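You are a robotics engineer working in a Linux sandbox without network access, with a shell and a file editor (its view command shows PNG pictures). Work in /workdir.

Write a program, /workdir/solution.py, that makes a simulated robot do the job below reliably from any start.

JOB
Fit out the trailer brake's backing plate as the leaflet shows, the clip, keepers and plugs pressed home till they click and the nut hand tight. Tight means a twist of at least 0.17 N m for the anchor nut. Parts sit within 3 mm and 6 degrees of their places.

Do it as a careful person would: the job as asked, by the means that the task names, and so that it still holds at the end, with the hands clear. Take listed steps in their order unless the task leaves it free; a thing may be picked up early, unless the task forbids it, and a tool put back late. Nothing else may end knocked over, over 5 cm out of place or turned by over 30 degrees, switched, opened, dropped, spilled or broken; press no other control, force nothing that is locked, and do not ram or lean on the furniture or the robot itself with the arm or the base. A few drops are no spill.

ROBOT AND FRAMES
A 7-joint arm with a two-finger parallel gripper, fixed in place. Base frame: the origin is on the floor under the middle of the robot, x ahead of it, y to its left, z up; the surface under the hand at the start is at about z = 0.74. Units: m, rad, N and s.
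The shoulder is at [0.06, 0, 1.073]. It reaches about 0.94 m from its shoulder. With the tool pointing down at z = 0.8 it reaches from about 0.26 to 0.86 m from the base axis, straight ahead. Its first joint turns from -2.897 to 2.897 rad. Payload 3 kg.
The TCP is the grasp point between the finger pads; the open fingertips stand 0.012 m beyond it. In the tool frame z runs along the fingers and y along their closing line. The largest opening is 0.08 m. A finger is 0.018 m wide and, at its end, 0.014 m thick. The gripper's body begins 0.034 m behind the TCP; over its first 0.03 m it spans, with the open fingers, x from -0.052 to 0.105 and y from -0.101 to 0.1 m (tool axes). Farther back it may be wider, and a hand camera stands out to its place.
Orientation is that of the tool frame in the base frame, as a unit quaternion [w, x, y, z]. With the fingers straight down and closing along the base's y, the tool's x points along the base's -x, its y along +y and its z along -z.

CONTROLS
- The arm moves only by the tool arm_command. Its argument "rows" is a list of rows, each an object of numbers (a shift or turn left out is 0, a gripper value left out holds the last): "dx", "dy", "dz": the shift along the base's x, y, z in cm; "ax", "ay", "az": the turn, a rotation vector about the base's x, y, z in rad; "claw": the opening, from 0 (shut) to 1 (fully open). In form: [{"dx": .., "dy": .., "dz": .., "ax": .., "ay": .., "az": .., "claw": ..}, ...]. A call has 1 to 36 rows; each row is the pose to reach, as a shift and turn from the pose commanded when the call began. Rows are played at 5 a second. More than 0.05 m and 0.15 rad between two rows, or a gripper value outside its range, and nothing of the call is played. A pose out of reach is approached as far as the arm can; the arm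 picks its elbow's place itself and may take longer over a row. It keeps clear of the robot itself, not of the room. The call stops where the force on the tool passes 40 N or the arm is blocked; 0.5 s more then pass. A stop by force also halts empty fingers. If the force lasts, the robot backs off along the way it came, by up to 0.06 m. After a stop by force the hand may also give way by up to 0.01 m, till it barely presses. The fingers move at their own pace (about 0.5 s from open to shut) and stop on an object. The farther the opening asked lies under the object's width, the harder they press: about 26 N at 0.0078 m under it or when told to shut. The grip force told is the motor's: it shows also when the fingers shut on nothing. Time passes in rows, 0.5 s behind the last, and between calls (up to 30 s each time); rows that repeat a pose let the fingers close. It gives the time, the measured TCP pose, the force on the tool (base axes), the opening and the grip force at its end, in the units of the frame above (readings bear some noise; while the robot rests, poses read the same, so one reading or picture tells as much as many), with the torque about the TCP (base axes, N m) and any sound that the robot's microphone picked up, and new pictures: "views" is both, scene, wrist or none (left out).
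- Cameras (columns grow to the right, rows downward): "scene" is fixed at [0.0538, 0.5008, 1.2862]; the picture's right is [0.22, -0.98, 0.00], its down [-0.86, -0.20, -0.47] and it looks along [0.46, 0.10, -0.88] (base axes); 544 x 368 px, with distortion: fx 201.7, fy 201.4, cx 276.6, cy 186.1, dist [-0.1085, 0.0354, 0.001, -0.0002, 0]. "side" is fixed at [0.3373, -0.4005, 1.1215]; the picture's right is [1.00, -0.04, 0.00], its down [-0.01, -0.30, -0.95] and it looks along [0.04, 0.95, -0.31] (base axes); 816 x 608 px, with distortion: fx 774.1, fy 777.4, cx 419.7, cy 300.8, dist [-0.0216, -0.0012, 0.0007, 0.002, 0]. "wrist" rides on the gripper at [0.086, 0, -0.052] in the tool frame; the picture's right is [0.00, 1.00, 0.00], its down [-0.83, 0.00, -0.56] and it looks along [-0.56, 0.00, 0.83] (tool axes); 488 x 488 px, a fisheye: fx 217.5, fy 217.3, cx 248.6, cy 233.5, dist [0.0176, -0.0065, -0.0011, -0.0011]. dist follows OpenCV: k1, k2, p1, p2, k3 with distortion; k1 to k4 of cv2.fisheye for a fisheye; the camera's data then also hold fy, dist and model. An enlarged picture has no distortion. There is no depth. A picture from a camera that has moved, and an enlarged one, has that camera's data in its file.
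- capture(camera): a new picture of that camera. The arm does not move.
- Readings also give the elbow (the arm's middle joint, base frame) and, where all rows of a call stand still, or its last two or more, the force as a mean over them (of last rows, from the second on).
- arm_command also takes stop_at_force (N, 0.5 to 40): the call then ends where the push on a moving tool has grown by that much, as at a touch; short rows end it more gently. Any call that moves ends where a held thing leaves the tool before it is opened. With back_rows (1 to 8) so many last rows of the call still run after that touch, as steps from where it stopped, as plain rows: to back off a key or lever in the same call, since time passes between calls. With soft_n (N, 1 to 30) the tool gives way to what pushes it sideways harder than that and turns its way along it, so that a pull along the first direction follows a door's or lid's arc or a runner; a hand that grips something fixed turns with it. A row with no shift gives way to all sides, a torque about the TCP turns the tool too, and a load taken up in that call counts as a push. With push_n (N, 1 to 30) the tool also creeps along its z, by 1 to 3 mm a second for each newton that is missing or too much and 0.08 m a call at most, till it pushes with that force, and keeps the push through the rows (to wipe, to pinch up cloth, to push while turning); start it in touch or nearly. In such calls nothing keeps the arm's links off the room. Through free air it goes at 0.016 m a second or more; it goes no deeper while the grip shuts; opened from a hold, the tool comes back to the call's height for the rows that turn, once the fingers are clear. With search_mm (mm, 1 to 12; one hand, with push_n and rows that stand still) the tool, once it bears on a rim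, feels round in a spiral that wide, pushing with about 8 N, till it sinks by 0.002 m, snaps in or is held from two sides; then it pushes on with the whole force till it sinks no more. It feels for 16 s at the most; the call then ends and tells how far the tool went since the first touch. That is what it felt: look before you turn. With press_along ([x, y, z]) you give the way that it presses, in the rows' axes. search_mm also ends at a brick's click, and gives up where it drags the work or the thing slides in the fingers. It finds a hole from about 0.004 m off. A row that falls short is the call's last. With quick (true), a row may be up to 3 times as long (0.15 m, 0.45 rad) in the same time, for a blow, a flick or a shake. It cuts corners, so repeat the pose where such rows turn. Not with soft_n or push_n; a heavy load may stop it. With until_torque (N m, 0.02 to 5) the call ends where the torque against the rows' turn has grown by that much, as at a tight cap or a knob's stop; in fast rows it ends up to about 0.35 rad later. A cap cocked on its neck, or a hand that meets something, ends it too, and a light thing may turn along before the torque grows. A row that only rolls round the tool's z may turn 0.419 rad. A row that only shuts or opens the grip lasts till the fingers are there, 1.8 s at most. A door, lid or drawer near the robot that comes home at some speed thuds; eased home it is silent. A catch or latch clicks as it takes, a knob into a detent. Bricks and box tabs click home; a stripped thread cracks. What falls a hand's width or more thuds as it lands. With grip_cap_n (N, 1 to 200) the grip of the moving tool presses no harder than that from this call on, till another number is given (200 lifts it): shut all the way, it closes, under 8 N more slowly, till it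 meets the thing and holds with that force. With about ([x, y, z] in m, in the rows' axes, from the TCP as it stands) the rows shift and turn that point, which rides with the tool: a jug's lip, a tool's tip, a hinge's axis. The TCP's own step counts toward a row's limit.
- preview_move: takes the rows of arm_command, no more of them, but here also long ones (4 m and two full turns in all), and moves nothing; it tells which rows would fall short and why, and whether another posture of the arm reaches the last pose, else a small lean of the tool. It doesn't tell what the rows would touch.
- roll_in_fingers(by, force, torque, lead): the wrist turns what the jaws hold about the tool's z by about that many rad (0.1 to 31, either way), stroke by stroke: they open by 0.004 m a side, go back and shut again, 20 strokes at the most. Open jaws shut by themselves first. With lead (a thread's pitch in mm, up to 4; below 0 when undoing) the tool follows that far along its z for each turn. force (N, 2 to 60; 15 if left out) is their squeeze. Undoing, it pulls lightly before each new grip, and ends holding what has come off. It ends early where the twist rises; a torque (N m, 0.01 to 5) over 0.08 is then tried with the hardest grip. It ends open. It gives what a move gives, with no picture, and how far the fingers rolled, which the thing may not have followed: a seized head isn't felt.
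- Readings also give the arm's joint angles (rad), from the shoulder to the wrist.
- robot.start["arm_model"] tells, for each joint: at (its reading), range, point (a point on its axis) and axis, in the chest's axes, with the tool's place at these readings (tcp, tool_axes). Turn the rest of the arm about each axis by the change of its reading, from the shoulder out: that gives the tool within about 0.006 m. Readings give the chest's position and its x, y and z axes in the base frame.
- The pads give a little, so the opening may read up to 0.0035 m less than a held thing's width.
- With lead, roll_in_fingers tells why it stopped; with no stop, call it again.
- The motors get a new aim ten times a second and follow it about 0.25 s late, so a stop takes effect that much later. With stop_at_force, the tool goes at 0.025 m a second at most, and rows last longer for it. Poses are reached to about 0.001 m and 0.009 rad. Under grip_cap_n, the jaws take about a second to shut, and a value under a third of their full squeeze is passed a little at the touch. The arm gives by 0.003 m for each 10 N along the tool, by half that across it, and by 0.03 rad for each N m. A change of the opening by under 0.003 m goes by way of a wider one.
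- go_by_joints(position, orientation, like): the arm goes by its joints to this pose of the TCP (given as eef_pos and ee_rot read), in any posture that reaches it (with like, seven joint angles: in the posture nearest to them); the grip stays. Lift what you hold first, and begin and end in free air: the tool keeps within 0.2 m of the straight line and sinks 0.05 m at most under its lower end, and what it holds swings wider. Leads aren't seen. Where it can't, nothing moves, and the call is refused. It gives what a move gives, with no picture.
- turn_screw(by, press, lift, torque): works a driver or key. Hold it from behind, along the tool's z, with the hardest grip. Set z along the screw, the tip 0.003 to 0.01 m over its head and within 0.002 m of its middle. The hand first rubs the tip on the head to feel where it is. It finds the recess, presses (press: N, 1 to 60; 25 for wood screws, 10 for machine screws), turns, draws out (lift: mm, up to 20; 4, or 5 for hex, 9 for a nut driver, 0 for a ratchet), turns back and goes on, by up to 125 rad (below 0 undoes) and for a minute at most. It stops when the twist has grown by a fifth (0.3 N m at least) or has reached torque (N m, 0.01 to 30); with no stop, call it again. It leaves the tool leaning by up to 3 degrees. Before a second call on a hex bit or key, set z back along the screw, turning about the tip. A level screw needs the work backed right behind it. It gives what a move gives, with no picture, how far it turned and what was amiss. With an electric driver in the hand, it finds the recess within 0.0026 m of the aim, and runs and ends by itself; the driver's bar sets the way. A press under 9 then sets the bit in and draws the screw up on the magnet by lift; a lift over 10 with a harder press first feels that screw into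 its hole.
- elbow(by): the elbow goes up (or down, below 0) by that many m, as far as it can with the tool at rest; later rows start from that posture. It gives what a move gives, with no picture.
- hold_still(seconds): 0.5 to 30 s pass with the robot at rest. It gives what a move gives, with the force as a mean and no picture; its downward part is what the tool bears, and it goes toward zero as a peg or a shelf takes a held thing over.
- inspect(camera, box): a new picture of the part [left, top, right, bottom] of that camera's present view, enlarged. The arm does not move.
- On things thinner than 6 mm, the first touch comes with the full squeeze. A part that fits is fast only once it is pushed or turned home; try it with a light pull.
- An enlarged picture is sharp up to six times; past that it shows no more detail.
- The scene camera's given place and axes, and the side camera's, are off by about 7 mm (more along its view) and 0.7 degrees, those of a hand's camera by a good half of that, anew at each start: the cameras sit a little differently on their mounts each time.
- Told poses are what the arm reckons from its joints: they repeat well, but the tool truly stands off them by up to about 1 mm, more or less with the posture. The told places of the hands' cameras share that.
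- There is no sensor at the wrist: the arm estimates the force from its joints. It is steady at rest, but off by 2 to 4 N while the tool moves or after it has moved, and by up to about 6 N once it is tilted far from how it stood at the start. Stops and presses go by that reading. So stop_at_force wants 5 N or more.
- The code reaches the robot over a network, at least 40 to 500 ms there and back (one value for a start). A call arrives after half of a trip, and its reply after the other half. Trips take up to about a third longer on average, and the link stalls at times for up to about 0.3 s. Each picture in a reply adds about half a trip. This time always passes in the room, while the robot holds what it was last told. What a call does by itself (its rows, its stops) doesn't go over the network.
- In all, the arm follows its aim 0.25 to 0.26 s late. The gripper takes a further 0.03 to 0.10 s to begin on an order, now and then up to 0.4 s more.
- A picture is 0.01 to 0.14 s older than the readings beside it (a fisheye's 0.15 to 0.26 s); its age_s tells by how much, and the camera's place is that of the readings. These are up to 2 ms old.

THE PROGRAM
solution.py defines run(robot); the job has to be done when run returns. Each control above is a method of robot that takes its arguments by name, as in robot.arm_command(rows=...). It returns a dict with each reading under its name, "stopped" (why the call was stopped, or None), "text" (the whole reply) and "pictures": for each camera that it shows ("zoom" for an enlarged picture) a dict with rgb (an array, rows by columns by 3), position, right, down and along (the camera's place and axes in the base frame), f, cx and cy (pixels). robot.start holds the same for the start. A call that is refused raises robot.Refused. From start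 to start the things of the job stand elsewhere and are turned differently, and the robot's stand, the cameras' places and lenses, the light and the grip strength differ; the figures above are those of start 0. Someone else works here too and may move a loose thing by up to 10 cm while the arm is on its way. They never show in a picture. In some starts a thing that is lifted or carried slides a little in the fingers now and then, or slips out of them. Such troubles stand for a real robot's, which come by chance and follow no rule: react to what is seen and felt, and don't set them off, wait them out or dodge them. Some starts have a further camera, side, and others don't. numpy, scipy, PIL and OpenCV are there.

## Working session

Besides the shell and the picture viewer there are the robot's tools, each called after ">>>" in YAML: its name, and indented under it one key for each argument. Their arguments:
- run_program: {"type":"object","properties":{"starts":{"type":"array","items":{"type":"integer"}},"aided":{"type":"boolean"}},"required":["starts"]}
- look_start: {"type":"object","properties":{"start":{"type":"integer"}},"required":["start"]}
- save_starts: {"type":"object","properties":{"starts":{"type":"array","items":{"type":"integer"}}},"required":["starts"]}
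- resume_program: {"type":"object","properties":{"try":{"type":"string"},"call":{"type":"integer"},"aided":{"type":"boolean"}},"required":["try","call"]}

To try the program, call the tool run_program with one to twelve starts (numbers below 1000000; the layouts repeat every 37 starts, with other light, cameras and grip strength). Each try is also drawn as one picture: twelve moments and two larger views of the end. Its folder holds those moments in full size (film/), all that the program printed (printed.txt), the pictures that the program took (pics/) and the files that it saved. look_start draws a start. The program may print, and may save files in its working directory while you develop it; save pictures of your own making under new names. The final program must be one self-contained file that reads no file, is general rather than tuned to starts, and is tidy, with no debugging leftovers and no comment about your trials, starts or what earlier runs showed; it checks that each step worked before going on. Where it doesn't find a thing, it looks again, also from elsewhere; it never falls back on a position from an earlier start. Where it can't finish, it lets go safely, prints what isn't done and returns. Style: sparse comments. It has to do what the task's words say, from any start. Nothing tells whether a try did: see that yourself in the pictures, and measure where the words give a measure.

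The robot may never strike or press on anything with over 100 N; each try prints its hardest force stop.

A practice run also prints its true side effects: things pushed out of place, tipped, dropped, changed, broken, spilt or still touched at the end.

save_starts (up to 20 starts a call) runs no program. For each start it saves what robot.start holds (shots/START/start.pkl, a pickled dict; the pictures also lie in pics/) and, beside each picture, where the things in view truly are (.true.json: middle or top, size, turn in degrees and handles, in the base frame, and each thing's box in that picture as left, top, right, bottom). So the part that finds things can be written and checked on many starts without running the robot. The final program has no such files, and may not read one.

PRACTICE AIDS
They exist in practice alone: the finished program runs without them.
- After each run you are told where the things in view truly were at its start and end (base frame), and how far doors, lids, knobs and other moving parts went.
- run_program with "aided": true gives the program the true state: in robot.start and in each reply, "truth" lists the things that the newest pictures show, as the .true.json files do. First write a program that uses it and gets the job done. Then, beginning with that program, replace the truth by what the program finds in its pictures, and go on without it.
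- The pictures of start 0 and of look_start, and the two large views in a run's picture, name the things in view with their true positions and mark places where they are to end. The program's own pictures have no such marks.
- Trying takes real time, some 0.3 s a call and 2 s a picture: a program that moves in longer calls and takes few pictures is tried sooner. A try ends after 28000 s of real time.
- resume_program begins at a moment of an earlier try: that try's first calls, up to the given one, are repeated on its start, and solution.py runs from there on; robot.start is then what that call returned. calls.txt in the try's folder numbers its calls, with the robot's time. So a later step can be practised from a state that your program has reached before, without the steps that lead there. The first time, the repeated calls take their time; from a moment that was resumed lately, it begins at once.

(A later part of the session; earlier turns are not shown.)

```bash
cd /workdir && cat src/d_see.py
```

```text
# ---------------------------------------------------------------- finding the plate

def blue_centre(view, level):
    """Where the blue disc in the plate's middle lies on the given level, and which way its label is."""
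    tones = view.tones(0.8)
    best = None
    for bluer in np.arange(0.25, 0.75, 0.07):
        blue = (tones[..., 2] - tones[..., 0] > bluer) & (tones[..., 2] - tones[..., 1] > 0.4 * bluer)
        count, labels = cv2.connectedComponents(cv2.morphologyEx(blue.astype(np.uint8), cv2.MORPH_OPEN, np.ones((3, 3))))
        for k in range(1, count):
            px = np.argwhere(labels == k)[:, ::-1]
            if not 60 < len(px) < 9000 or not view.inside(px, 2).all():
                continue
            flat = view.on_level(px, level)[:, :2].astype(np.float32)
            centre, radius = cv2.minEnclosingCircle(flat)
            filled = cv2.contourArea(cv2.convexHull(flat / MM)) * MM ** 2 / (np.pi * radius ** 2)
            error = abs(np.log(radius / 0.035)) + abs(filled - 0.85)
            if error < 0.35 and (best is None or error < best[0]):
                best = error, np.r_[centre, level], radius
    if best is None:
        return None
    _, centre, radius = best
    around = np.array([heading(a) for a in np.radians(np.arange(0, 360, 4))])
    px = view.project(centre + radius * np.linspace(0.55, 0.85, 6)[:, None, None] * around)
    red = sample(tones, px)[..., 0].mean(0)
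    white = np.maximum(red - np.median(red) - 0.15, 0)
    return (centre, bearing(white @ around)) if white.any() else None


def fit_plate_and_mount(views, T, mount_error, stages):
    """Fits the plate's pose and the error of the camera's mounting together."""
    prior = T
    sigma = np.r_[0.02, 0.02, 0.001, 0.0005, 0.0005, 0.2, [0.006] * 3, [0.007] * 3]
    for shape, reach in stages:
        for view in views:
            view.cam = view.told @ mount_error
        terms = [edge_terms(view, shape, T, reach, with_camera=True) for view in views]
        step = robust_step(terms, reach, np.r_[difference(T, prior), difference(mount_error, np.eye(4))], sigma)
        T, mount_error = nudged(T, step[:6]), mount_error @ nudged(np.eye(4), step[6:])
    for view in views:
        view.cam = view.told @ mount_error
    return T, mount_error


def plate_grey(views, plate):
    """The colour of the plate's face in this light."""
    face = apply(plate, [r * heading(a) for r in (0.05, 0.08, 0.115) for a in np.arange(0, 2 * np.pi, 0.1)])
    return np.median(np.vstack([sample(v.rgb, v.project(face[v.sees(face)])[None])[0] for v in views]), 0)


# ---------------------------------------------------------------- what stands on the table

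CELL = 1 * MM
CONVINCING = 0.4
MAP_CORNER, MAP_SIZE = np.array([-0.68, -0.34]), (1400, 900)


def cells(points):
    index = ((points[..., :2] - MAP_CORNER) / CELL + 0.5).astype(np.int32)
    return np.clip(index[..., 0], 0, MAP_SIZE[0] - 1), np.clip(index[..., 1], 0, MAP_SIZE[1] - 1)


def disc(radius):
    n = int(round(radius / CELL))
    return (norm(np.mgrid[-n:n + 1, -n:n + 1].T) <= n + 0.3).astype(np.uint8)


class Part:
    def __init__(self, kind, T, quality=1.0):
        self.kind, self.T, self.quality = kind, T, quality
        self.fitted = self.confirmed = False
        self.tries = 0

    @property
    def centre(self):
        return apply(self.T, self.kind.middle)


class Bench:
    """The table as a map of heights in the plate's frame, with the parts that were seen on it."""

    def __init__(self, plate):
        self.plate, self.parts, self.leaflet = plate, [], None
        self.fixed = np.full(MAP_SIZE, TABLE, np.float32)
        (u0, u1), (v0, v1) = cells(np.array([BOARD_X, BOARD_Y]).T)
        self.fixed[u0:u1 + 1, v0:v1 + 1] = BOARD
        for shape in (PLATE, HOLDERS):
            self.stamp(self.fixed, shape.cloud(0.8 * MM))
        self.fixed = cv2.morphologyEx(self.fixed, cv2.MORPH_CLOSE, np.ones((2, 2)))
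        self.ground = self.fixed.copy()
        self.build_on(np.zeros((0, 3)))
        self.fixed[:, :cells(np.array([0, TABLE_Y[0] - 0.006]))[1]] = TABLE - 0.04
        (sill, wall), (end, _) = cells(np.array([[SILL_X, SILL_Y], [WALL_X, 0]]))
        self.fixed[sill:, :end], self.fixed[wall:] = SILL_TOP, 2.0

    def build_on(self, points):
        """Adds to what loose parts can rest on."""
        self.stamp(self.ground, points)
        ground = cv2.morphologyEx(self.ground, cv2.MORPH_CLOSE, np.ones((2, 2)))
        self.floor, self.reach_up = cv2.erode(ground, disc(2 * MM)), cv2.dilate(ground, disc(2 * MM))

    @staticmethod
    def stamp(heights, points):
        np.maximum.at(heights, cells(points), points[:, 2].astype(np.float32))

    def local(self, points):
        return apply(inv(self.plate), points)

    def add_leaflet(self, T):
        self.leaflet = T
        self.stamp(self.fixed, self.local(apply(T, LEAFLET.cloud(1.3 * MM))))

    def heights(self, without=None):
        heights = self.fixed.copy()
        for part in self.parts:
            if part is not without:
                self.stamp(heights, self.local(apply(part.T, part.kind.cloud)))
        return heights

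    def gap(self, kind, T):
        """How far a part at T hangs above what it would rest on."""
        points = self.local(apply(T, kind.sparse))
        return (points[:, 2] - self.floor[cells(points)]).min()

    def settle(self, kind, T, eye):
        """T moved along the line of sight until the part rests."""
        ray = apply(T, kind.middle) - eye
        for _ in range(2):
            T = shifted(T, -ray * self.gap(kind, T) / ray[2])
        return T

    def bears(self, kind, T):
        """Whether a part at T is borne on all sides of its middle."""
        points, centre = self.local(apply(T, kind.cloud)), self.local(apply(T, kind.middle))
        touch = points[points[:, 2] < self.reach_up[cells(points)] + 1.2 * MM]
        if any(norm(p.centre - apply(T, kind.middle)) < p.kind.radius + kind.radius - 3 * MM for p in self.parts
               if p.kind.round and not p.fitted):
            return True
        return len(touch) > 2 and cv2.pointPolygonTest(cv2.convexHull((touch[:, :2] / MM).astype(np.float32)),
                                                       tuple(centre[:2] / MM), True) > -1

    def on_table(self, view, px):
        u, v, _ = np.moveaxis(self.local(view.on_level(px, self.plate[2, 3] + TABLE)), -1, 0)
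        return (TABLE_X[0] < u) & (u < TABLE_X[1]) & (TABLE_Y[0] < v) & (v < TABLE_Y[1])

    def plain(self, view, px):
        """Which pixels have the board or the mat behind them, not the plate or the floor."""
        off_centre = norm(self.local(view.on_level(px, self.plate[2, 3] + 2 * MM)))
        return self.on_table(view, px) & (off_centre > PLATE_RADIUS + 3 * MM)

    def missing(self, kind):
        return kind.count - sum(part.kind is kind for part in self.parts)

    def convincing(self, part):
        """The score from which a sighting counts; the plate is a poorer background than the table."""
        return 0.3 if self.on_plate(part.centre, 0.01) else CONVINCING

    def on_plate(self, point, margin=0.0):
        return norm(self.local(point)[:2]) < PLATE_RADIUS + margin

    def blockers(self, centre, without=None):
        near = [p for p in self.parts if p is not without and norm(p.centre - centre) < p.kind.radius + 0.07]
        return [(p.kind.shape, p.T) for p in near] + [(PLATE_FITTINGS, self.plate)] * int(self.on_plate(centre, 0.015))


# ---------------------------------------------------------------- telling the parts in a picture

# Log red over green, log blue over green (both against the plate's grey), and their spread.
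PAINTS = {"wood": (0.18, -0.345, 0.05), "mat": (-0.21, -0.175, 0.04), "neutral": (0.0, -0.03, 0.04),
          "green": (-0.55, -0.475, 0.1), "gold": (0.2, -0.8, 0.08), "red": (1.03, -0.145, 0.15),
          "copper": (0.51, -0.265, 0.06), "blue": (-0.35, 0.4, 0.1)}


def materials(rgb, white):
    """For each material, how likely each pixel shows it."""
    tones = np.log(rgb.astype(np.float32) / white.astype(np.float32) + 0.05)
    red, blue, light = tones[..., 0] - tones[..., 1], tones[..., 2] - tones[..., 1], tones.mean(-1)
    like = {}
    for name, (r, b, spread) in PAINTS.items():
        warm, tint = (red - r - blue + b) / (spread + 0.05), (red - r + blue - b) / spread
        like[name] = 1 / (1 + (warm ** 2 + tint ** 2) / 8) ** 3
    total = sum(like.values())
    like = {name: value / total for name, value in like.items()}
    like["steel"] = like["neutral"] * np.clip((light + 1.1) / 0.5, 0, 1)
    like["dark"] = like["neutral"] * np.clip((-0.4 - light) / 0.35, 0, 1)
    return like


def dots(view, px):
    mask = np.zeros(view.size[::-1], np.uint8)
    mask[tuple(np.round(px).astype(int).T[::-1])] = 1
    return mask


def probes(view, kind, T):
    """Pixel places on the part's edges, on its body, just outside it and on its smooth faces; the edges' angles."""
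    px, normal = edge_pixels(view, T, *edge_points(kind.shape, *outline(view, kind.shape, T, 2.0)))
    mask = silhouette(view, kind.shape, T).astype(np.uint8)
    body = cv2.erode(mask, np.ones((3, 3))) & silhouette(view, kind.shape, T, 0.55)
    outside = cv2.dilate(mask, np.ones((9, 9))) - cv2.dilate(mask, np.ones((5, 5)))
    smooth = mask > cv2.dilate(dots(view, px), disc(2 * CELL))
    areas = [np.argwhere(m)[::int(m.sum()) // 61 + 1, ::-1].astype(float) for m in (body, outside, smooth)]
    return [px] + areas, np.arctan2(normal[:, 1], normal[:, 0])


def round_probes(view, kind, T):
    """The same for a round part in the middle of a facing view, from a store of upright drawings."""
    C = inv(view.cam) @ T
    slant = int(round(np.degrees(np.arccos(np.clip(-C[2, 2], -1, 1))) / 4))
    distance = 1.3 ** round(np.log(C[2, 3]) / np.log(1.3))
    if (slant, distance) not in kind.templates:
        half = int(kind.radius / kind.scale * 1.15) + 8
        blank = View(dict(rgb=np.zeros((2 * half + 1, 2 * half + 1, 3), np.uint8), position=(0, 0, 0), right=X, down=Y,
                          along=Z, f=distance / kind.scale, cx=half, cy=half))
        groups, angle = probes(blank, kind, pose(distance * Z, rot(np.radians(180 - 4 * slant) * Y)))
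        kind.templates[slant, distance] = [px - half for px in groups], angle
    groups, angle = kind.templates[slant, distance]
    turn = bearing(C[:3, 2])
    R = rot(turn * Z)[:2, :2].T * view.focal[0] * kind.scale / C[2, 3]
    middle = view.pixels(C[:3, 3])
    return [px @ R + middle for px in groups], angle + turn


class Judge:
    """Scores poses of one kind of part by the edges and colours of a facing view."""

    def __init__(self, bench, view, kind, centre, reach):
        self.kind, self.reach = kind, int(reach / kind.scale)
        self.view = view = view.facing(centre, 1.2 * kind.radius + reach + 9 * kind.scale, kind.scale)
        tones = view.tones(0.6)
        slope = [cv2.Sobel(tones, -1, *d, ksize=3) / 8 for d in ((1, 0), (0, 1))]
        grey = [s.mean(-1) for s in slope]
        hue = [s - g[..., None] for s, g in zip(slope, grey)]
        xx, xy, yy = (grey[i] * grey[j] + 3 * (hue[i] * hue[j]).sum(-1) for i, j in ((0, 0), (0, 1), (1, 1)))
        power = xx + yy + 1e-9
        ridge = power / (power + 0.03 ** 2) * np.sqrt(power / cv2.dilate(power, np.ones((5, 5))))
        channels = [ridge * ((np.cos(a) ** 2 * xx + np.sin(2 * a) * xy + np.sin(a) ** 2 * yy) / power) ** 3
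                    for a in np.arange(8) * np.pi / 8]
        like = materials(view.rgb, view.white)
        own = np.minimum(sum(like[name] for name in kind.materials), 1)
        self.seen = view.known.copy()
        for shape, T in [view.hand] * bool(view.hand):
            self.seen &= ~silhouette(view, shape, T)
        beside = own.copy()
        if "steel" in kind.materials:
            grey = ~bench.plain(view, np.mgrid[:len(own), :len(own)].T)
            own[grey], beside[grey] = 0.6 * own[grey], 0.2
        for shape, T in view.blockers:
            taken = silhouette(view, shape, T)
            own[taken] = 0.3 if shape.materials & kind.shape.materials else np.maximum(own[taken], 0.3)
            beside[taken] = 0.2
            px, normal = edge_pixels(view, T, *edge_points(shape, *outline(view, shape, T, 1.5)))
            for k, channel in enumerate(channels):
                along = px[abs(normal @ heading(k * np.pi / 8)[:2]) > 0.85]
                known = cv2.dilate(dots(view, along), disc(2 * CELL)) > 0
                channel[known] = np.minimum(channel[known], 0.3)
        self.channels = np.array([np.where(self.seen, c, unseen) for c, unseen in
                                  zip(channels + [own, beside, ridge ** 2], [0.3] * 8 + [0.5, 0.2, 0.1])], np.float32)

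    def scan(self, marks, reach):
        """The best score of the probes within so many pixels, and the shift that gives it."""
        groups, angle = marks
        counts = [len(px) for px in groups]
        if min(counts[:2]) < 5:
            return 0.0, np.zeros(2)
        n = self.view.size[0]
        spots = np.clip(np.round(np.vstack(groups)).astype(int), reach, n - 1 - reach)
        channel = np.r_[np.round(angle * 8 / np.pi).astype(int) % 8, np.repeat([8, 9, 10], counts[1:])]
        weight = np.repeat(np.array([0.65, 0.35, -0.3, -0.3 * (self.kind.radius < 0.03)]) / np.maximum(counts, 1), counts)
        shifts = np.mgrid[-reach:reach + 1, -reach:reach + 1].reshape(2, -1).T
        score = weight.astype(np.float32) @ self.channels.take(
            ((channel * n + spots[:, 1]) * n + spots[:, 0])[:, None] + (shifts[:, 1] * n + shifts[:, 0]))
        return float(score.max()), shifts[score.argmax()]

    def rate(self, T, reach=0):
        return self.scan(probes(self.view, self.kind, T), reach)[0]


def attitudes(kind):
    """The ways that a part may lie, and whether each is a leaning one."""
    if not kind.round:
        return [(rot(a * Z), False) for a in np.radians(np.arange(0, 360, 4))]
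    step = np.radians(90 / np.ceil(kind.radius / (4.5 * kind.scale) * np.pi / 2))
    found = []
    for tilt in np.arange(0, np.pi + 1e-6, step):
        if kind.tilts[0] - 1 < np.degrees(tilt) < kind.tilts[1] + 1:
            span = np.pi if kind.reversible and np.sin(tilt) > 0.999 else 2 * np.pi
            turns = np.linspace(0, span, int(span * np.sin(tilt) / step) + 1, endpoint=False)
            found += [(rot(a * Z) @ rot(tilt * Y), abs(np.sin(2 * tilt)) > 0.01) for a in turns]
    return found


def polish(views, kind, T, sigma, scale):
    """Refines a pose on facing views; sigma says how far it may stray."""
    close = [view.facing(apply(T, kind.middle), 1.15 * kind.radius + 12 * scale, scale) for view in views]
    reaches = [r for r in (14, 9, 6) if r * scale < 4.5 * kind.scale] + [4, 2.5, 2]
    centred = pose(-kind.middle)
    fit = refine(close, kind.centred, T @ inv(centred), reaches, sigma) @ centred
    if kind.round and kind.name != "nut":
        fit = pose(fit[:3, 3], swing(T[:3, 2], fit[:3, 2]) @ T[:3, :3])
    return fit


def greyness(views, points):
    """How far the pictures show these points as neither coloured nor wooden."""
    seen = [materials(sample(v.rgb, v.project(points[v.sees(points)])[None]), v.white)["neutral"][0]
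            for v in views if v.sees(points).any()]
    return np.concatenate(seen + [[0.5]]).mean()


def recognise(bench, views, kind, near, reach, fine=False):
    """The likeliest pose of such a part within reach of a point."""
    judges = [Judge(bench, view, kind, near, reach) for view in views]
    first = judges[0]
    guesses = []
    for R, leaning in attitudes(kind):
        T = pose(near - R @ kind.middle, R)
        score, shift = first.scan((round_probes if kind.round else probes)(first.view, kind, T), first.reach)
        guesses.append((score - 0.03 * leaning, leaning, shifted(T, first.view.cam[:3, :2] @ shift * kind.scale)))
    guesses.sort(key=lambda guess: -guess[0])
    results, tried = [], {False: [], True: []}
    for score, leaning, T in guesses:
        if score < guesses[0][0] - 0.12 or (results and score < 0.35):
            break
        mark = T[:3, 2 if kind.round else 0]
        if len(tried[leaning]) == 2 + fine or any(
                (abs(mark @ m) if kind.reversible else mark @ m) > 0.92 for m in tried[leaning]):
            continue
        tried[leaning].append(mark)
        T = bench.settle(kind, T, first.view.cam[:3, 3])
        tilt = 0.15 if leaning or kind.name == "adjuster" else 0.002 if kind.round else 0.04
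        sigma = [0.005, 0.005, 0.002 if leaning else 0.001, tilt, tilt, 0.15]
        scale = kind.scale * (0.4 if fine else 0.7)
        for spin in (0, 0.35, 0.7) if kind.name == "nut" else (0,):
            fit = polish(views, kind, T @ pose(R=rot(spin * Z)), sigma, scale)
            if not kind.round:
                slid = [fit @ pose(R=rot(a * Z)) for a in np.radians(np.arange(-7.5, 8, 1.5))]
                fit = polish(views, kind, max(slid, key=judges[-1].rate), sigma, scale)
            quality = np.mean([judge.rate(fit) for judge in judges])
            quality -= 0.015 * leaning + (0.07 if kind.round and not bench.bears(kind, fit) else 0)
            if "shoe" in kind.name:
                grey = greyness(views, apply(fit, kind.lining))
                quality += 0.2 * (grey - 0.5) * (1 if kind.name == "grey shoe" else -1)
            results.append(Part(kind, fit, quality))
    return max(results, key=lambda part: part.quality)


# ---------------------------------------------------------------- taking stock

class Mosaic:
    """The pictures laid side by side on one level of the plate's frame."""
    STEP = 2 * MM

    def __init__(self, bench, views, level):
        self.views = [view for view in views if view.dist is None]
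        self.grid = np.dstack(np.meshgrid(np.arange(*TABLE_X, self.STEP), np.arange(TABLE_Y[0] - 0.02, 0.4, self.STEP)))
        self.points = apply(bench.plate, np.dstack([self.grid, np.full(self.grid.shape[:2], level)]))
        rgb = np.full(self.points.shape, 128, np.uint8)
        best = np.zeros(self.grid.shape[:2])
        self.source, self.plain = np.full(best.shape, -1), np.zeros(best.shape, bool)
        self.px = np.zeros(self.grid.shape, int)
        for k, view in enumerate(self.views):
            u = bench.local(view.on_level(view.size * np.array([[0, 0], [0, 1], [1, 0], [1, 1]]), self.points[0, 0, 2]))[:, 0]
            strip = np.s_[:, slice(*np.searchsorted(self.grid[0, :, 0], [u.min(), u.max()]))]
            points = self.points[strip]
            if not points.size:
                continue
            px = view.project(points)
            worth = unit(view.cam[:3, 3] - points)[..., 2] * view.sees(points)
            take = worth > best[strip]
            rgb[strip][take] = sample(cv2.GaussianBlur(view.rgb, (0, 0), 1.0), px)[take]
            best[strip][take], self.source[strip][take], self.px[strip][take] = worth[take], k, px[take]
            self.plain[strip][take] = bench.plain(view, px[take])
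        self.like = materials(rgb, views[0].white)
        self.open = self.source >= 0

    def explain(self, shape, T):
        """Strikes out what the shape covers."""
        for k, view in enumerate(self.views):
            mine = self.source == k
            if mine.any():
                mask = cv2.dilate(silhouette(view, shape, T).astype(np.uint8), np.ones((5, 5)))
                self.open[mine] &= mask[self.px[mine][:, 1], self.px[mine][:, 0]] == 0

    def stencil(self, points, yaw, half):
        mask = np.zeros((2 * half + 1, 2 * half + 1), np.float32)
        spots = np.round(points[:, :2] @ rot(yaw * Z)[:2, :2].T / self.STEP).astype(int) + half
        mask[spots[:, 1], spots[:, 0]] = 1
        return mask

    def seeds(self, kind, area, count):
        """Places with enough of the part's colours."""
        own = (np.minimum(sum(self.like[name] for name in kind.materials), 1) * self.open * area).astype(np.float32)
        if kind.round:
            fit = np.subtract(*(cv2.GaussianBlur(own, (0, 0), k * kind.radius / self.STEP) for k in (0.45, 1.3)))
        else:
            stencils = (self.stencil(kind.cloud - kind.middle, yaw, int(kind.radius / self.STEP) + 2)
                        for yaw in np.arange(0, 2 * np.pi, 0.25))
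            fit = 0
            for stencil in stencils:
                fit = np.maximum(fit, cv2.filter2D(own, -1, stencil / stencil.sum(), borderType=cv2.BORDER_CONSTANT) - 0.3)
        found = []
        while len(found) < count and fit.max() > 0.1:
            at = np.unravel_index(fit.argmax(), fit.shape)
            found.append(self.points[at])
            fit[norm(self.grid - self.grid[at]) < 1.3 * kind.radius] = 0
        return found


def find_leaflet(bench, views):
    """The leaflet's pose, from where its lower edge meets the mat."""
    mosaic = Mosaic(bench, views, TABLE)
    behind = mosaic.grid[..., 1] > BOARD_Y[1] + 0.005
    paper = ((1 - 2 * mosaic.like["mat"]) * (mosaic.open & behind)).astype(np.float32)
    u, v = np.mgrid[-0.24:0.24:MM, -0.02:0.04:MM].reshape(2, -1)
    within = (abs(u) < 0.21) & (v > 0)
    best = 0.25, None
    for yaw in np.arange(-0.8, 0.8, 0.03):
        inner, outer = (mosaic.stencil(np.c_[u, v][m], yaw, 124) for m in (within, ~within))
        fit = cv2.filter2D(paper, -1, 0.5 * (inner / inner.sum() - outer / outer.sum()), borderType=cv2.BORDER_CONSTANT)
        at = np.unravel_index(fit.argmax(), fit.shape)
        if fit[at] > best[0]:
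            best = fit[at], pose(mosaic.points[at], bench.plate[:3, :3] @ rot(yaw * Z))
    return best[1]


def best_views(views, kind, centre):
    """The pictures that show most of a part's surroundings, the sharper and steeper ones first."""
    around = centre + kind.radius * np.array([0 * Z] + [heading(a) for a in np.arange(8) * np.pi / 4])
    ranked = sorted(((v.sees(around, 6).mean(), unit(v.cam[:3, 3] - centre)[2] - 0.3 * (v.dist is not None), k)
                     for k, v in enumerate(views)), reverse=True)
    return [views[k] for n, (share, worth, k) in enumerate(ranked) if n == 0 or (
        share > (0.9 if kind.round else 0.3) and worth > 0.6 and views[k].dist is None)][:2 if kind.round else 3]


RIVALS = [("brown shoe", "grey shoe"), ("lever",), ("magnet",), ("washer",), ("adjuster",), ("keeper",),
          ("red spring",), ("green spring",), ("plug", "seat", "clip", "nut")]


def take_stock(bench, views):
    """Finds the loose parts anew, but for those that were seen closely and are still there."""
    bench.parts = [p for p in bench.parts if p.fitted or p.confirmed and Judge(
        bench, best_views(views, p.kind, p.centre)[0], p.kind, p.centre, 0).rate(p.T, 2) > CONVINCING]
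    mosaic = Mosaic(bench, views, BOARD + 9 * MM)
    for shape, T in [(p.kind.shape, p.T) for p in bench.parts] + [(LEAFLET, bench.leaflet)] * (bench.leaflet is not None):
        mosaic.explain(shape, T)
    for names in RIVALS:
        kinds = [KINDS[name] for name in names if bench.missing(KINDS[name])]
        candidates = []
        for kind in kinds:
            for seed in mosaic.seeds(kind, mosaic.plain, sum(map(bench.missing, kinds)) + (2 if kind.round else 0)):
                chosen = best_views(views, kind, seed)
                for view in chosen:
                    view.blockers = bench.blockers(seed) if kind.round else []
                candidates.append(recognise(bench, chosen, kind, seed, 0.35 * kind.radius + 0.004))
        for part in sorted(candidates, key=lambda part: -part.quality):
            clash = any(norm((part.centre - p.centre)[:2]) < (0.015 if part.kind.round else 0.04)
                        for p in bench.parts if p.kind.name in names)
            if part.quality > CONVINCING and bench.missing(part.kind) and not clash:
                bench.parts.append(part)
                mosaic.explain(part.kind.shape, part.T)


def find_on_plate(bench, views, kind):
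    """The likeliest loose part of this kind on the plate or against it, or None."""
    reach = 0.018 if kind.round else 0.03
    marks = np.arange(-8, 9) * 1.8 * reach
    candidates = []
    for seed in (apply(bench.plate, [u, v, 0.012]) for u in marks for v in marks):
        if views and bench.on_plate(seed, 0.012):
            chosen = best_views(views, kind, seed)
            for view in chosen:
                view.blockers = bench.blockers(seed)
            candidates.append(recognise(bench, chosen, kind, seed, reach))
    candidates = [part for part in candidates if part.quality > bench.convincing(part) and not any(
        p.kind is kind and norm(p.centre - part.centre) < kind.radius for p in bench.parts)]
    return max(candidates, key=lambda part: part.quality, default=None)


def find_in_hand(bench, view, kind, hold):
    """The pose of a part that was last seen in the fingers at hold, and its score."""
    firm = 0.004 if kind.round and kind.name != "adjuster" else 0.02
    sigma = in_axes(view.tool, [1.5 * MM, 0.7 * MM, 1.5 * MM, firm, 0.03, firm])
    judge = Judge(bench, view, kind, apply(view.tool @ hold, kind.middle), 0.008)
    T = polish([view], kind, view.tool @ hold, sigma, 0.3 * kind.scale)
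    best = judge.rate(T) + 0.04, T
    down = unit(-view.tool[2, :3] * [1, 0, 1])
    turn = min(0.15, 0.003 / kind.radius)
    slides = [view.tool @ pose((sunk * down + aside * np.cross(Y, down)) * MM, rot(turns * turn * Y)) @ hold
              for sunk in np.arange(-3, 11, 1.5) for aside in (-2, 0, 2) for turns in (-2, -1, 0, 1, 2)]
    for fit in sorted(slides, key=lambda guess: -judge.rate(guess))[:3]:
        for _ in range(2):
            fit = polish([view], kind, fit, sigma, 0.3 * kind.scale)
        best = max(best, (judge.rate(fit), fit), key=lambda found: found[0])
    return best[1], judge.rate(best[1])
```

```bash
cd /workdir && cat src/c_arm.py src/e_plan.py
```

```text
# ---------------------------------------------------------------- the arm

UPPER_ARM, FOREARM, FOREARM_KINK, WRIST_OFFSET, HAND_LENGTH = 0.3266, 0.3928, 0.211, 0.088, 0.207
STRAIGHT_DOWN = np.diag([-1.0, 1.0, -1.0])


def attitude(yaw, lean=(0, 0, 0)):
    """Fingers down with the camera looking toward yaw, then turned by the rotation vector lean."""
    return rot(lean) @ rot(yaw * Z) @ STRAIGHT_DOWN


def viewpoint(at, distance, slant, yaw, tilt):
    """The tool pose whose camera sees a point from that far and that slant, looking toward yaw."""
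    R = attitude(yaw) @ rot(tilt * Y)
    return pose(at + distance * (np.cos(slant) * Z - np.sin(slant) * heading(yaw)) - R @ CAMERA_MOUNT[:3, 3], R)


def yaw_and_lean(R):
    upright = swing(-Z, R[:, 2])
    return bearing(-(upright.T @ R)[:, 0]), rotvec(upright)


def short_steps(A, B):
    """Poses that lead from A to B within the limits of a row."""
    d = difference(B, A)
    n = int(max(norm(d[:3]) / 0.048, norm(d[3:]) / 0.147)) + 1
    return [nudged(A, d * k / n) for k in range(1, n)] + [B]


class Arm:
    """Moves the tool to absolute poses, in the frame of the wrist camera's told places."""

    def __init__(self, robot):
        self.robot = robot
        start = robot.start
        model = start["arm_model"]
        self.shoulder = np.array(start["chest position"]) + model["point"][1]
        self.roll_range = model["range"][6]
        self.offsets = []
        self.mount_error, self.white = np.eye(4), np.full(3, 128.0)
        self.claw = FULLY_OPEN
        self.clicked = False
        self.read(start)
        self.aim = self.at

    def read(self, reply):
        w, x, y, z = reply["ee_rot"]
        self.told = pose(reply["eef_pos"], Rotation.from_quat([x, y, z, w]).as_matrix())
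        self.at = nudged(self.told, np.mean(self.offsets[-12:], 0)) if self.offsets else self.told
        self.force = np.array(reply["force"], float)
        self.opening, self.squeeze = reply["opening"], reply["grip_force"]
        self.twist, self.roll = reply["joint angles"][2], reply["joint angles"][6]
        self.stopped = reply["stopped"]
        self.clicked |= any(line.startswith("heard") and ("snap" in line or "click" in line)
                            for line in reply["text"].splitlines())

    def posture(self, T):
        """Spare reach (m) of the elbow-up posture for a tool pose, and its wrist's bend, sway and roll (rad)."""
        axis = T[:3, 2]
        hub = T[:3, 3] - HAND_LENGTH * axis - self.shoulder
        out = outward = unit(np.cross(axis, np.cross(Z, hub)))
        across = np.cross(axis, outward)
        for _ in range(5):
            wrist = hub - WRIST_OFFSET * out
            span = norm(wrist)
            inner = np.arccos(np.clip((span ** 2 + FOREARM ** 2 - UPPER_ARM ** 2) / (2 * span * FOREARM), -1, 1))
            pitch = np.arcsin(wrist[2] / span) - inner - FOREARM_KINK
            forearm = np.cos(pitch) * unit(wrist * [1, 1, 0]) + np.sin(pitch) * Z
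            bend = np.arctan2(forearm @ outward, forearm @ axis)
            sway = np.arctan2(forearm @ across, max(forearm @ outward, 0) + 0.1)
            out = rot(sway * axis) @ outward
        middle = np.mean(self.roll_range)
        roll = middle + wrap(np.arctan2(np.cross(out, -T[:3, 0]) @ axis, -out @ T[:3, 0]) - middle)
        return UPPER_ARM + FOREARM - span, bend, sway, roll

    def reaches(self, T, spare=0.004, slack=0.15):
        left, bend, sway, roll = self.posture(T)
        slack += 0.3 * abs(sway)
        return (spare < left < 0.46 and bend > -0.3 and abs(sway) < (1.5 if bend > 0.2 else 0.9)
                and self.roll_range[0] + slack < roll < self.roll_range[1] - slack)

    def within_reach(self, T, spare=0.015):
        return shifted(T, unit((T[:3, 3] - self.shoulder) * [1, 1, 0]) * min(0, self.posture(T)[0] - spare))

    def roll_from(self, T, roll):
        """The tool's yaw counted from the arm's plane, unwrapped like the given roll."""
        return roll + wrap(bearing(T[:3, 3] - self.shoulder) - yaw_and_lean(T[:3, :3])[0] - roll)

    def between(self, A, B, roll_a):
        """A function of 0..1 that leads from pose A to B without winding the wrist past its stops."""
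        a, b = self.roll_from(A, roll_a), self.roll_from(B, self.posture(B)[3])
        if norm(rotvec(B[:3, :3] @ A[:3, :3].T)) < 0.2:
            b = a + wrap(b - a)
        lean_a, lean_b = yaw_and_lean(A[:3, :3])[1], yaw_and_lean(B[:3, :3])[1]
        yaw_a, yaw_b = bearing(A[:3, 3] - self.shoulder) - a, bearing(B[:3, 3] - self.shoulder) - b

        out_a, out_b = ((T[:3, 3] - self.shoulder) * [1, 1, 0] for T in (A, B))
        far = norm(out_b - out_a) > 0.1

        def at(t):
            T = pose(A[:3, 3] + t * (B[:3, 3] - A[:3, 3]),
                     attitude(yaw_a + t * (yaw_b - yaw_a), lean_a + t * (lean_b - lean_a)))
            out = out_a + t * (out_b - out_a)
            if far:
                T = shifted(T, unit(out) * max(0, min(0.4, norm(out_a), norm(out_b)) - norm(out)))
            if far or turn > 0.2:
                T = self.within_reach(T, 0.02 * min(1, 5 * t, 5 - 5 * t))
            return T if t < 1 else B
        turn = abs(yaw_b - yaw_a) + norm(lean_b - lean_a)
        return at, turn

    def route(self, waypoints, step=0.04, turn=0.135):
        poses, A, roll = [], self.aim, self.roll
        for B in waypoints:
            at, angle = self.between(A, B, roll)
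            n = max(1, int(np.ceil(max(norm(B[:3, 3] - A[:3, 3]) / step, angle / turn))))
            marks = np.arange(1, n + 1) / n if n < 3 else np.r_[(np.arange(n) + 0.5) / n, 1]
            poses += [at(t) for t in marks] + [B] * (n > 2)
            A, roll = B, self.posture(B)[3]
        return poses

    def play(self, poses, claw=None, touching=False, **options):
        """Runs through the poses, one a row. True if nothing stopped the arm."""
        if claw is not None:
            self.claw = float(np.clip(claw, 0, FULLY_OPEN))
        poses = [T for A, B in zip([self.aim] + poses, poses) for T in short_steps(A, B)]
        while poses:
            chunk = []
            for T in poses[:36]:
                d = difference(T, self.aim)
                if chunk and norm(d[3:]) > 2.9:
                    break
                chunk.append(dict(zip(("dx", "dy", "dz", "ax", "ay", "az"), (d * [100, 100, 100, 1, 1, 1]).tolist()),
                                  claw=self.claw / FULLY_OPEN))
            last, poses = poses[len(chunk) - 1], poses[len(chunk):]
            self.read(self.robot.arm_command(rows=chunk, **options))
            astray = not touching and norm(self.at[:3, 3] - last[:3, 3]) > 0.012
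            self.aim = self.at if self.stopped or astray else last
            if self.stopped or astray:
                return False
        return True

    def go(self, *waypoints, step=0.04, turn=0.135, rest=0, **options):
        return self.play(self.route(waypoints, step, turn) + [waypoints[-1]] * rest, **options)

    def home_in(self, T):
        """Goes the last bit to T, correcting by the readings."""
        for _ in range(3):
            self.aim = self.at
            if norm(difference(T, self.at) * [1, 1, 0.5, 0.04, 0.04, 0.04]) < 0.3 * MM or not self.go(T, step=0.006, rest=1):
                break

    def grip(self, width, **options):
        return self.play([self.aim] * 2, claw=width, touching=True, **options)

    def wait(self, seconds=0.5):
        self.read(self.robot.hold_still(seconds=seconds))

    def raise_elbow(self):
        if abs(self.twist) > 0.55:
            self.read(self.robot.elbow(by=0.25))

    def camera(self, T=None):
        return (self.at if T is None else T) @ CAMERA_MOUNT @ self.mount_error

    def picture(self, points=None, margin=0.0):
        """A wrist picture: the whole view, or enlarged round the given points."""
        if points is None:
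            view = View(self.robot.capture(camera="wrist")["pictures"]["wrist"])
        else:
            lens = View(self.robot.start["pictures"]["wrist"])
            local = apply(inv(self.camera()), np.reshape(points, (-1, 3)))
            px = lens.pixels(local)
            pad = max(lens.focal[0] * margin / norm(local).mean(), 4)
            middle = np.clip((px.min(0) + px.max(0)) / 2, 60, lens.size - 60)
            half = np.clip(np.ptp(px, axis=0) / 2 + pad, 36, 170)
            box = np.r_[np.maximum(middle - half, 20), np.minimum(middle + half, lens.size - 20)]
            view = View(self.robot.inspect(camera="wrist", box=box.tolist())["pictures"]["zoom"])
        self.aim = self.at = view.tool = view.told @ inv(CAMERA_MOUNT)
        self.offsets.append(difference(self.at, self.told))
        view.cam = view.told @ self.mount_error
        view.hand, view.white = (hand_shape(self.opening), view.tool), self.white
        return view


# ---------------------------------------------------------------- planning grasps

MARGINS = (1 * MM, 2 * MM, 4 * MM, 7 * MM)
CRAMPED = {1 * MM: 0.7, 2 * MM: 0.25, 4 * MM: 0.08, 7 * MM: 0.0}
FLIPPED = pose(R=rot(np.pi * X))

# The round band that the fingers take: its radius and its ends along the axis, in mm.
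BANDS = {"green spring": (10.9, -4.5, 4.5), "magnet": (24.9, -10, 9), "clip": (9, -6.8, 6), "plug": (10.95, -2.45, 7.5),
         "seat": (10.95, -2.7, 2.7), "red spring": (8.45, -9, 9), "keeper": (10.95, -5.4, 4.6),
         "washer": (21.95, -1.6, 1.6), "nut": (11.1, -5, 5), "adjuster": (7, 13, 31)}


def spun(angle):
    return pose(R=rot(angle * Z))


class Obstacles:
    """The heights that the hand has to stay above."""

    def __init__(self, bench, without=None, extra=None):
        self.into = inv(bench.plate)
        self.heights = bench.heights(without)
        if extra is not None:
            bench.stamp(self.heights, bench.local(extra))
        self.grown = [cv2.dilate(self.heights, disc(margin)) for margin in MARGINS]

    def depth(self, T, points, margin=0):
        """How far the points at T dip into the obstacles, widened by that one of the margins."""
        local = apply(self.into @ T, points)
        return (self.grown[margin][cells(local)] - local[:, 2]).max()

    def room(self, T, *gaps):
        """The widest margin that the hand at T keeps, or 0."""
        points, corners = hand_points(*gaps)
        if self.depth(T, corners) > -0.7 * MM:
            return 0
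        local = apply(self.into @ T, points)
        index, lowest = cells(local), local[:, 2] - 0.7 * MM
        kept = 0
        for margin, grown in zip(MARGINS, self.grown):
            if (grown[index] > lowest).any():
                break
            kept = margin
        return kept


class Grasp:
    """The tool's pose in the part's frame, and the width between the pads."""

    def __init__(self, G, width, cost, spins=(0.0,), slant=0.0, askew=0.0):
        self.G, self.width, self.cost, self.spins, self.slant = G, width, cost, spins, slant
        self.askew = pose(R=rot(askew * X))
        self.span = width + 0.02 * abs(np.sin(askew))


class Reach:
    """A chosen grasp: the tool's pose in the part's frame before and after the fingers shut."""

    def __init__(self, part, grasp, T, opening):
        self.before = inv(part.T) @ T
        self.after = self.before @ inv(grasp.askew)
        self.width, self.opening = grasp.width, opening


def band_grasps(kind, slants, corners=False):
    """Grasps across a round part, with the tool at these slants to the part's axis."""
    radius, low, high = np.array(BANDS[kind.name]) * MM
    along = np.linspace(-0.5, 0.5, 21) * (high - low)
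    spins = np.radians(np.arange(30 * corners, 360, 60 if kind.name == "nut" else 15))
    width = 2 * radius / np.cos(np.pi / 6 * corners)
    grasps = []
    for slant in np.radians(slants):
        R = STRAIGHT_DOWN @ rot(slant * Y)
        for x in (0, -3, 3, -6, 6) if abs(slant) > 0.45 else (0,):
            for z in (2, 4, 6, 7.5, 9, 10, 10.6, 11.2) if x == 0 else (6, 9, 10.6):
                spot = np.array([x, 0, z]) * MM
                line = spot + along[:, None] * R[2]
                length = ((abs(line[:, 0]) < 8 * MM) & (abs(line[:, 2] - 3.5 * MM) < 8.2 * MM)).mean() * (high - low)
                if length >= min(0.6 * (high - low), 6 * MM):
                    cost = 1.5 * max(0, 1 - length / min(high - low, 0.016)) + 0.02 * abs(x) + 0.01 * z + 0.6 * corners
                    grasps.append(Grasp(pose((low + high) / 2 * Z - R @ spot, R), width, cost, spins, slant))
    return grasps


def end_grasps(width, back, cost=0.0):
    """Grasps on two faces square to a round part's axis, the pads' tips so far back from the axis."""
    R = np.array([Y, Z, X]).T
    return [Grasp(pose(-R[:, 2] * (FINGERTIP + back), R @ rot(turn * Z)), width, cost, np.radians(np.arange(0, 360, 10)))
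            for turn in (0, np.pi)]


def arc_grasps(kind, slants, askews=(0,)):
    """Grasps across the lever's bow or a shoe's rim; askew ones tip the part as the fingers shut."""
    if kind.name == "lever":
        angles, best, radius, tips, width = np.arange(141, 241, 2), 195, 59.9 * MM, 1.2 * MM, 18 * MM
    else:
        angles, best, radius, tips, width = np.arange(-39, 55, 3), 6, 121.7 * MM, 23.2 * MM, 7 * MM
    if kind.name == "brown shoe":
        angles, best = 180 - angles, 180 - best
    grasps = []
    for angle, turn, slant, askew in itertools.product(angles, (-90, 90), np.radians(slants), np.radians(askews)):
        R = attitude(np.radians(angle + turn)) @ rot(slant * Y)
        tip = radius * heading(np.radians(angle)) + (tips + 9 * MM * abs(np.sin(slant)) + 0.02 * abs(np.sin(askew))) * Z
        cost = min(((angle - best) / 25) ** 2, abs(angle - best) / 25) + 2 * abs(slant) + 3 * abs(askew)
        grasps.append(Grasp(pose(tip - FINGERTIP * R[:, 2], R), width, cost, askew=askew))
    return grasps


def fitting_grasps(kind):
    """The grasps in which a part can be put in its place."""
    if not kind.round:
        return [grasp for grasp in arc_grasps(kind, (0, -12, 12, -24, 24)) if grasp.cost < 1.5]
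    if kind.name == "adjuster":
        return end_grasps(5.8 * MM, 8.2 * MM)
    grasps = band_grasps(kind, (0,) if kind.name in ("nut", "washer") else (0, -8, 8, -16, 16))
    for grasp in grasps:
        grasp.cost += 4 * abs(grasp.slant)
    return grasps


def moving_grasps(kind):
    """All grasps that hold a part, each with a guess at the cost of the pose it can be set down in."""
    if not kind.round:
        return [(0, grasp) for grasp in arc_grasps(kind, (0, -15, 15, -30, 30, 45), (0, -12, 12, -24, 24))]
    slants = range(-100, 101, 5) if kind.reversible else range(-180, 180, 5)
    grasps = band_grasps(kind, slants) + band_grasps(kind, slants, True) * (kind.name == "nut")
    if kind.name == "adjuster":
        return [(0, grasp) for grasp in grasps + fitting_grasps(kind)]
    beyond = [max(grasp.slant - 0.8, -0.5 - grasp.slant, 0) for grasp in grasps]
    ends = end_grasps(np.ptp(kind.cloud[:, 2]), -5 * MM, 0.8) if kind.radius < 0.02 else []
    return [(2 * round(b / 1.57 + 0.3) + 6 * min(b % 1.57, 0.3) ** 2, grasp) for b, grasp in zip(beyond, grasps)] + [
        (2, grasp) for grasp in ends]


def matched(kind, goal, T):
    """Of the poses that are as good as the goal for a round part, the one nearest to T."""
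    if not kind.round:
        return goal
    axis = goal[:3, 2] * (np.sign(goal[:3, 2] @ T[:3, 2]) if kind.reversible else 1)
    return pose(goal[:3, 3], swing(T[:3, 2], axis) @ T[:3, :3])


def sits_at(kind, goal, T):
    miss = difference(T @ pose(kind.middle), matched(kind, goal, T) @ pose(kind.middle))
    return norm(miss[:3]) < 2.5 * MM and norm(miss[3:]) < np.radians(5)


def way_out(T):
    """The most upward direction in which open fingers leave a part."""
    return unit(Z - T[2, 1] * T[:3, 1])


def levelled(kind, T):
    """A round part's pose, turned about its own axis till its y is level."""
    return T @ spun(bearing(T[2, :3])) if kind.round and kind.name != "nut" and abs(T[2, 2]) < 0.999 else T


def at_rest(kind, T):
    """The attitude into which a part falls when it is let go on a level surface."""
    if kind.round:
        rest = np.round(angle_between(T[:3, 2], Z) / (np.pi / 2)) * np.pi / 2
        axis = np.sin(rest) * unit(T[:3, 2] * [1, 1, 0]) + np.cos(rest) * Z
        return pose(T[:3, 3], swing(T[:3, 2], axis) @ T[:3, :3])
    return pose(apply(T, kind.middle), swing(T[:3, 2], Z) @ T[:3, :3]) @ pose(-kind.middle)


class Planner:
    def __init__(self, arm, bench):
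        self.arm, self.bench = arm, bench
        self.failed = []

    def strain(self, T):
        """The cost of a tool pose for the arm, infinite if it is out of reach."""
        if T[2, 2] > -0.45 or not self.arm.reaches(T):
            return np.inf
        spare, _, sway, roll = self.arm.posture(T)
        tried = sum(norm(difference(T, F) * [1, 1, 1, 0.04, 0.04, 0.04]) < 0.012 for F in self.failed)
        return (0.5 * (1 + T[2, 2]) + 10 * max(0, 0.03 - spare) + 0.1 * sway ** 2 + 0.015 * abs(roll - self.arm.roll)
                + 0.6 * tried)

    def holds(self, obstacles, kind, poses, width, bound):
        """Those of the tool poses that are free and cheaper than the bound: cost, pose and opening to use."""
        found = []
        for T in poses:
            if T[2, 2] > -0.45:
                continue
            best = bound, None
            for spare, extra in ((8 * MM, 0), (4.5 * MM, 0.3)):
                gaps = (width + spare, width)[:1 + (kind.round and kind.name != "adjuster")]
                room = obstacles.room(T, *gaps)
                if room and abs(T[2, 1]) > 0.05:
                    room = min([room] + [obstacles.room(shifted(T, d * way_out(T)), gaps[0]) for d in (0.008, 0.025)])
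                if room and CRAMPED[room] + extra < best[0]:
                    best = CRAMPED[room] + extra, gaps[0]
                if room > 1.5 * MM:
                    break
            cost = best[0] + self.strain(T) if best[1] else bound
            if cost < bound:
                found.append((cost, T, best[1]))
        return sorted(found, key=lambda hold: hold[0]) + [(np.inf, None, None)]

    def taking(self, obstacles, kind, T, grasp, bound):
        sides = [T] + [T @ FLIPPED] * kind.reversible
        poses = [levelled(kind, side) @ spun(spin) @ grasp.G @ grasp.askew for side in sides for spin in grasp.spins]
        return self.holds(obstacles, kind, poses, grasp.span, bound)[0]

    def placing(self, obstacles, kind, goal, G, width):
        """The best tool pose that has a part, held with G, in its place."""
        if kind.name == "adjuster":
            down = goal @ spun(bearing(-goal[2, :3]))
            poses = [down @ side @ spun(-bearing(G[:3, 2])) @ G for side in (np.eye(4), FLIPPED)]
        elif kind.round:
            G = FLIPPED @ G if kind.reversible and G[2, 2] > 0 else G
            poses = [goal @ spun(spin) @ G for spin in np.radians(np.arange(0, 360, 10))]
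        else:
            poses = [goal @ G]
        return self.holds(obstacles, kind, poses, width, 9)[0]

    def around_goal(self, part, goal):
        return Obstacles(self.bench, part, None if part.kind.round else apply(goal, part.kind.cloud))

    def around_part(self, part):
        """The obstacles for taking a part, and the part as it rests on the map."""
        gap = self.bench.gap(part.kind, part.T)
        resting = Part(part.kind, shifted(part.T, -gap * Z) if gap < 2 * MM else part.T)
        return Obstacles(self.bench, part, None if part.kind.round else apply(resting.T, part.kind.cloud)), resting

    def direct(self, part, goal):
        """How to take the part so that it can go straight to its place."""
        (here, resting), there = self.around_part(part), self.around_goal(part, goal)
        best = 3.0, None
        for grasp in sorted(fitting_grasps(part.kind), key=lambda grasp: grasp.cost):
            if grasp.cost >= best[0]:
                break
            cost, T, opening = self.taking(here, part.kind, resting.T, grasp, best[0] - grasp.cost)
            if T is not None:
                cost += grasp.cost + self.placing(there, part.kind, goal, grasp.G, grasp.width)[0]
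                if cost < best[0]:
                    best = cost, Reach(resting, grasp, T, opening)
        return best[1]

    def indirect(self, part):
        """How to take the part so that it can be set down more handily."""
        kind = part.kind
        (here, resting), there = self.around_part(part), Obstacles(self.bench, part)
        takes, bound = [], np.inf
        for guess, grasp in sorted(moving_grasps(kind), key=lambda option: option[0] + option[1].cost):
            if grasp.cost + guess > bound:
                break
            cost, T, opening = self.taking(here, kind, resting.T, grasp, 3)
            if T is not None:
                takes.append((cost + grasp.cost + guess, cost + grasp.cost, Reach(resting, grasp, T, opening)))
                bound = min(bound, takes[-1][0] + 0.8)
        spots = self.free_spots(there, kind, part.centre)[:3]
        best = np.inf, None
        for _, cost, reach in sorted(takes, key=lambda take: take[0])[:20]:
            cost += self.laying(there, spots, kind, reach.after, reach.width, hasty=True)[0]
            if cost < best[0]:
                best = cost, reach
        return best[1]

    def free_spots(self, obstacles, kind, near):
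        """Flat, open places within easy reach, the best first."""
        heights = obstacles.heights
        steps = cv2.dilate(heights, np.ones((3, 3))) - cv2.erode(heights, np.ones((3, 3))) > 1.5 * MM
        flat, wide = (cv2.distanceTransform((~mask).astype(np.uint8), cv2.DIST_L2, 3)[::8, ::8] * CELL
                      for mask in (steps | (heights > BOARD + MM), heights > BOARD + 6 * MM))
        grid = np.dstack([*np.mgrid[:MAP_SIZE[0]:8, :MAP_SIZE[1]:8] * CELL + MAP_CORNER[:, None, None], heights[::8, ::8]])
        points = apply(self.bench.plate, grid)
        out = norm((points - self.arm.shoulder)[..., :2])
        worth = np.minimum(wide, 0.11) - 0.06 * norm(points - near) - 0.3 * np.maximum(abs(out - 0.58) - 0.08, 0)
        worth[(flat < min(kind.radius, 0.06) + 0.012) | (out > 0.75) | (out < 0.34) | (abs(grid[..., 0]) > 0.5)
              | (abs(grid[..., 1] - 0.04) > 0.2)] = -9
        spots = []
        while len(spots) < 10 and worth.max() > -9:
            spots.append(points[np.unravel_index(worth.argmax(), worth.shape)])
            worth[norm(points - spots[-1]) < 0.04] = -9
        return spots

    def next_take(self, obstacles, kind, T):
        """The cost of taking up a part again that was let go at T, in a grasp that brings it on."""
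        T = at_rest(kind, T)
        T = shifted(T, -self.bench.gap(kind, T) * Z)
        if kind.round and kind.name != "adjuster" and abs(T[2, 2]) < 0.5:
            grasps = band_grasps(kind, (-40, 56), kind.name == "nut")
            grasps = [grasp for grasp in grasps if grasp.cost < 1 and abs(inv(grasp.G)[0, 3]) < 3 * MM][::2]
        else:
            grasps = sorted(fitting_grasps(kind), key=lambda grasp: grasp.cost)[:8]
        best = 2.5
        for grasp in grasps:
            best = min(best, self.taking(obstacles, kind, T, grasp, best)[0])
            if best < 0.3:
                break
        return best

    def laying(self, obstacles, spots, kind, G, width, hasty=False):
        """How to set down a part held with G as near upright as can be: the cost, the tool's pose and the opening."""
        if kind.reversible and G[2, 2] > 0:
            G = FLIPPED @ G
        rests = [(np.pi / 2, 0)] if kind.name == "adjuster" else [(0, 0), (np.pi / 2, 2), (np.pi, 4)][:3 if kind.round else 1]
        options = []
        for tilt in np.radians(np.arange(-40, 54, 3)):
            R = attitude(0) @ rot(tilt * Y)
            lean = angle_between((R @ G[:3, :3].T)[:, 2], Z)
            options += [(cost + 16 * (lean - rest) ** 2 + 0.2 * tilt ** 2, R) for rest, cost in rests if abs(lean - rest) < 0.35]
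        best = np.inf, None, None
        for cost, R in sorted(options, key=lambda option: option[0]):
            body = apply(pose(R=R) @ inv(G), kind.sparse)
            foot = np.r_[apply(pose(R=R) @ inv(G), kind.middle)[:2], body[:, 2].min()]
            tips, corners = (points @ R[2] - foot[2] for points in (FINGER_POINTS, hand_points(width)[1]))
            drop = max(1.2 * MM - tips.min(), 0)
            cost += 120 * drop
            if drop > 4 * MM or corners.min() + drop < -8 * MM:
                continue
            for k, spot in enumerate(spots):
                bound = best[0] - cost - 0.03 * k - 0.3
                if bound < 0:
                    break
                poses = [pose(spot + drop * Z, rot(yaw * Z)) @ pose(-foot, R) for yaw in np.radians(np.arange(0, 360, 30))]
                poses = [T for T in poses if obstacles.depth(T @ inv(G), kind.sparse, 2) < MM]
                for found, T, opening in self.holds(obstacles, kind, poses, width, bound)[:-1]:
                    found += cost + 0.03 * k
                    if found < best[0] - 0.3:
                        found += 0 if hasty else self.next_take(obstacles, kind, T @ inv(G))
                        best = min(best, (found, T, opening), key=lambda option: option[0])
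        return best
```

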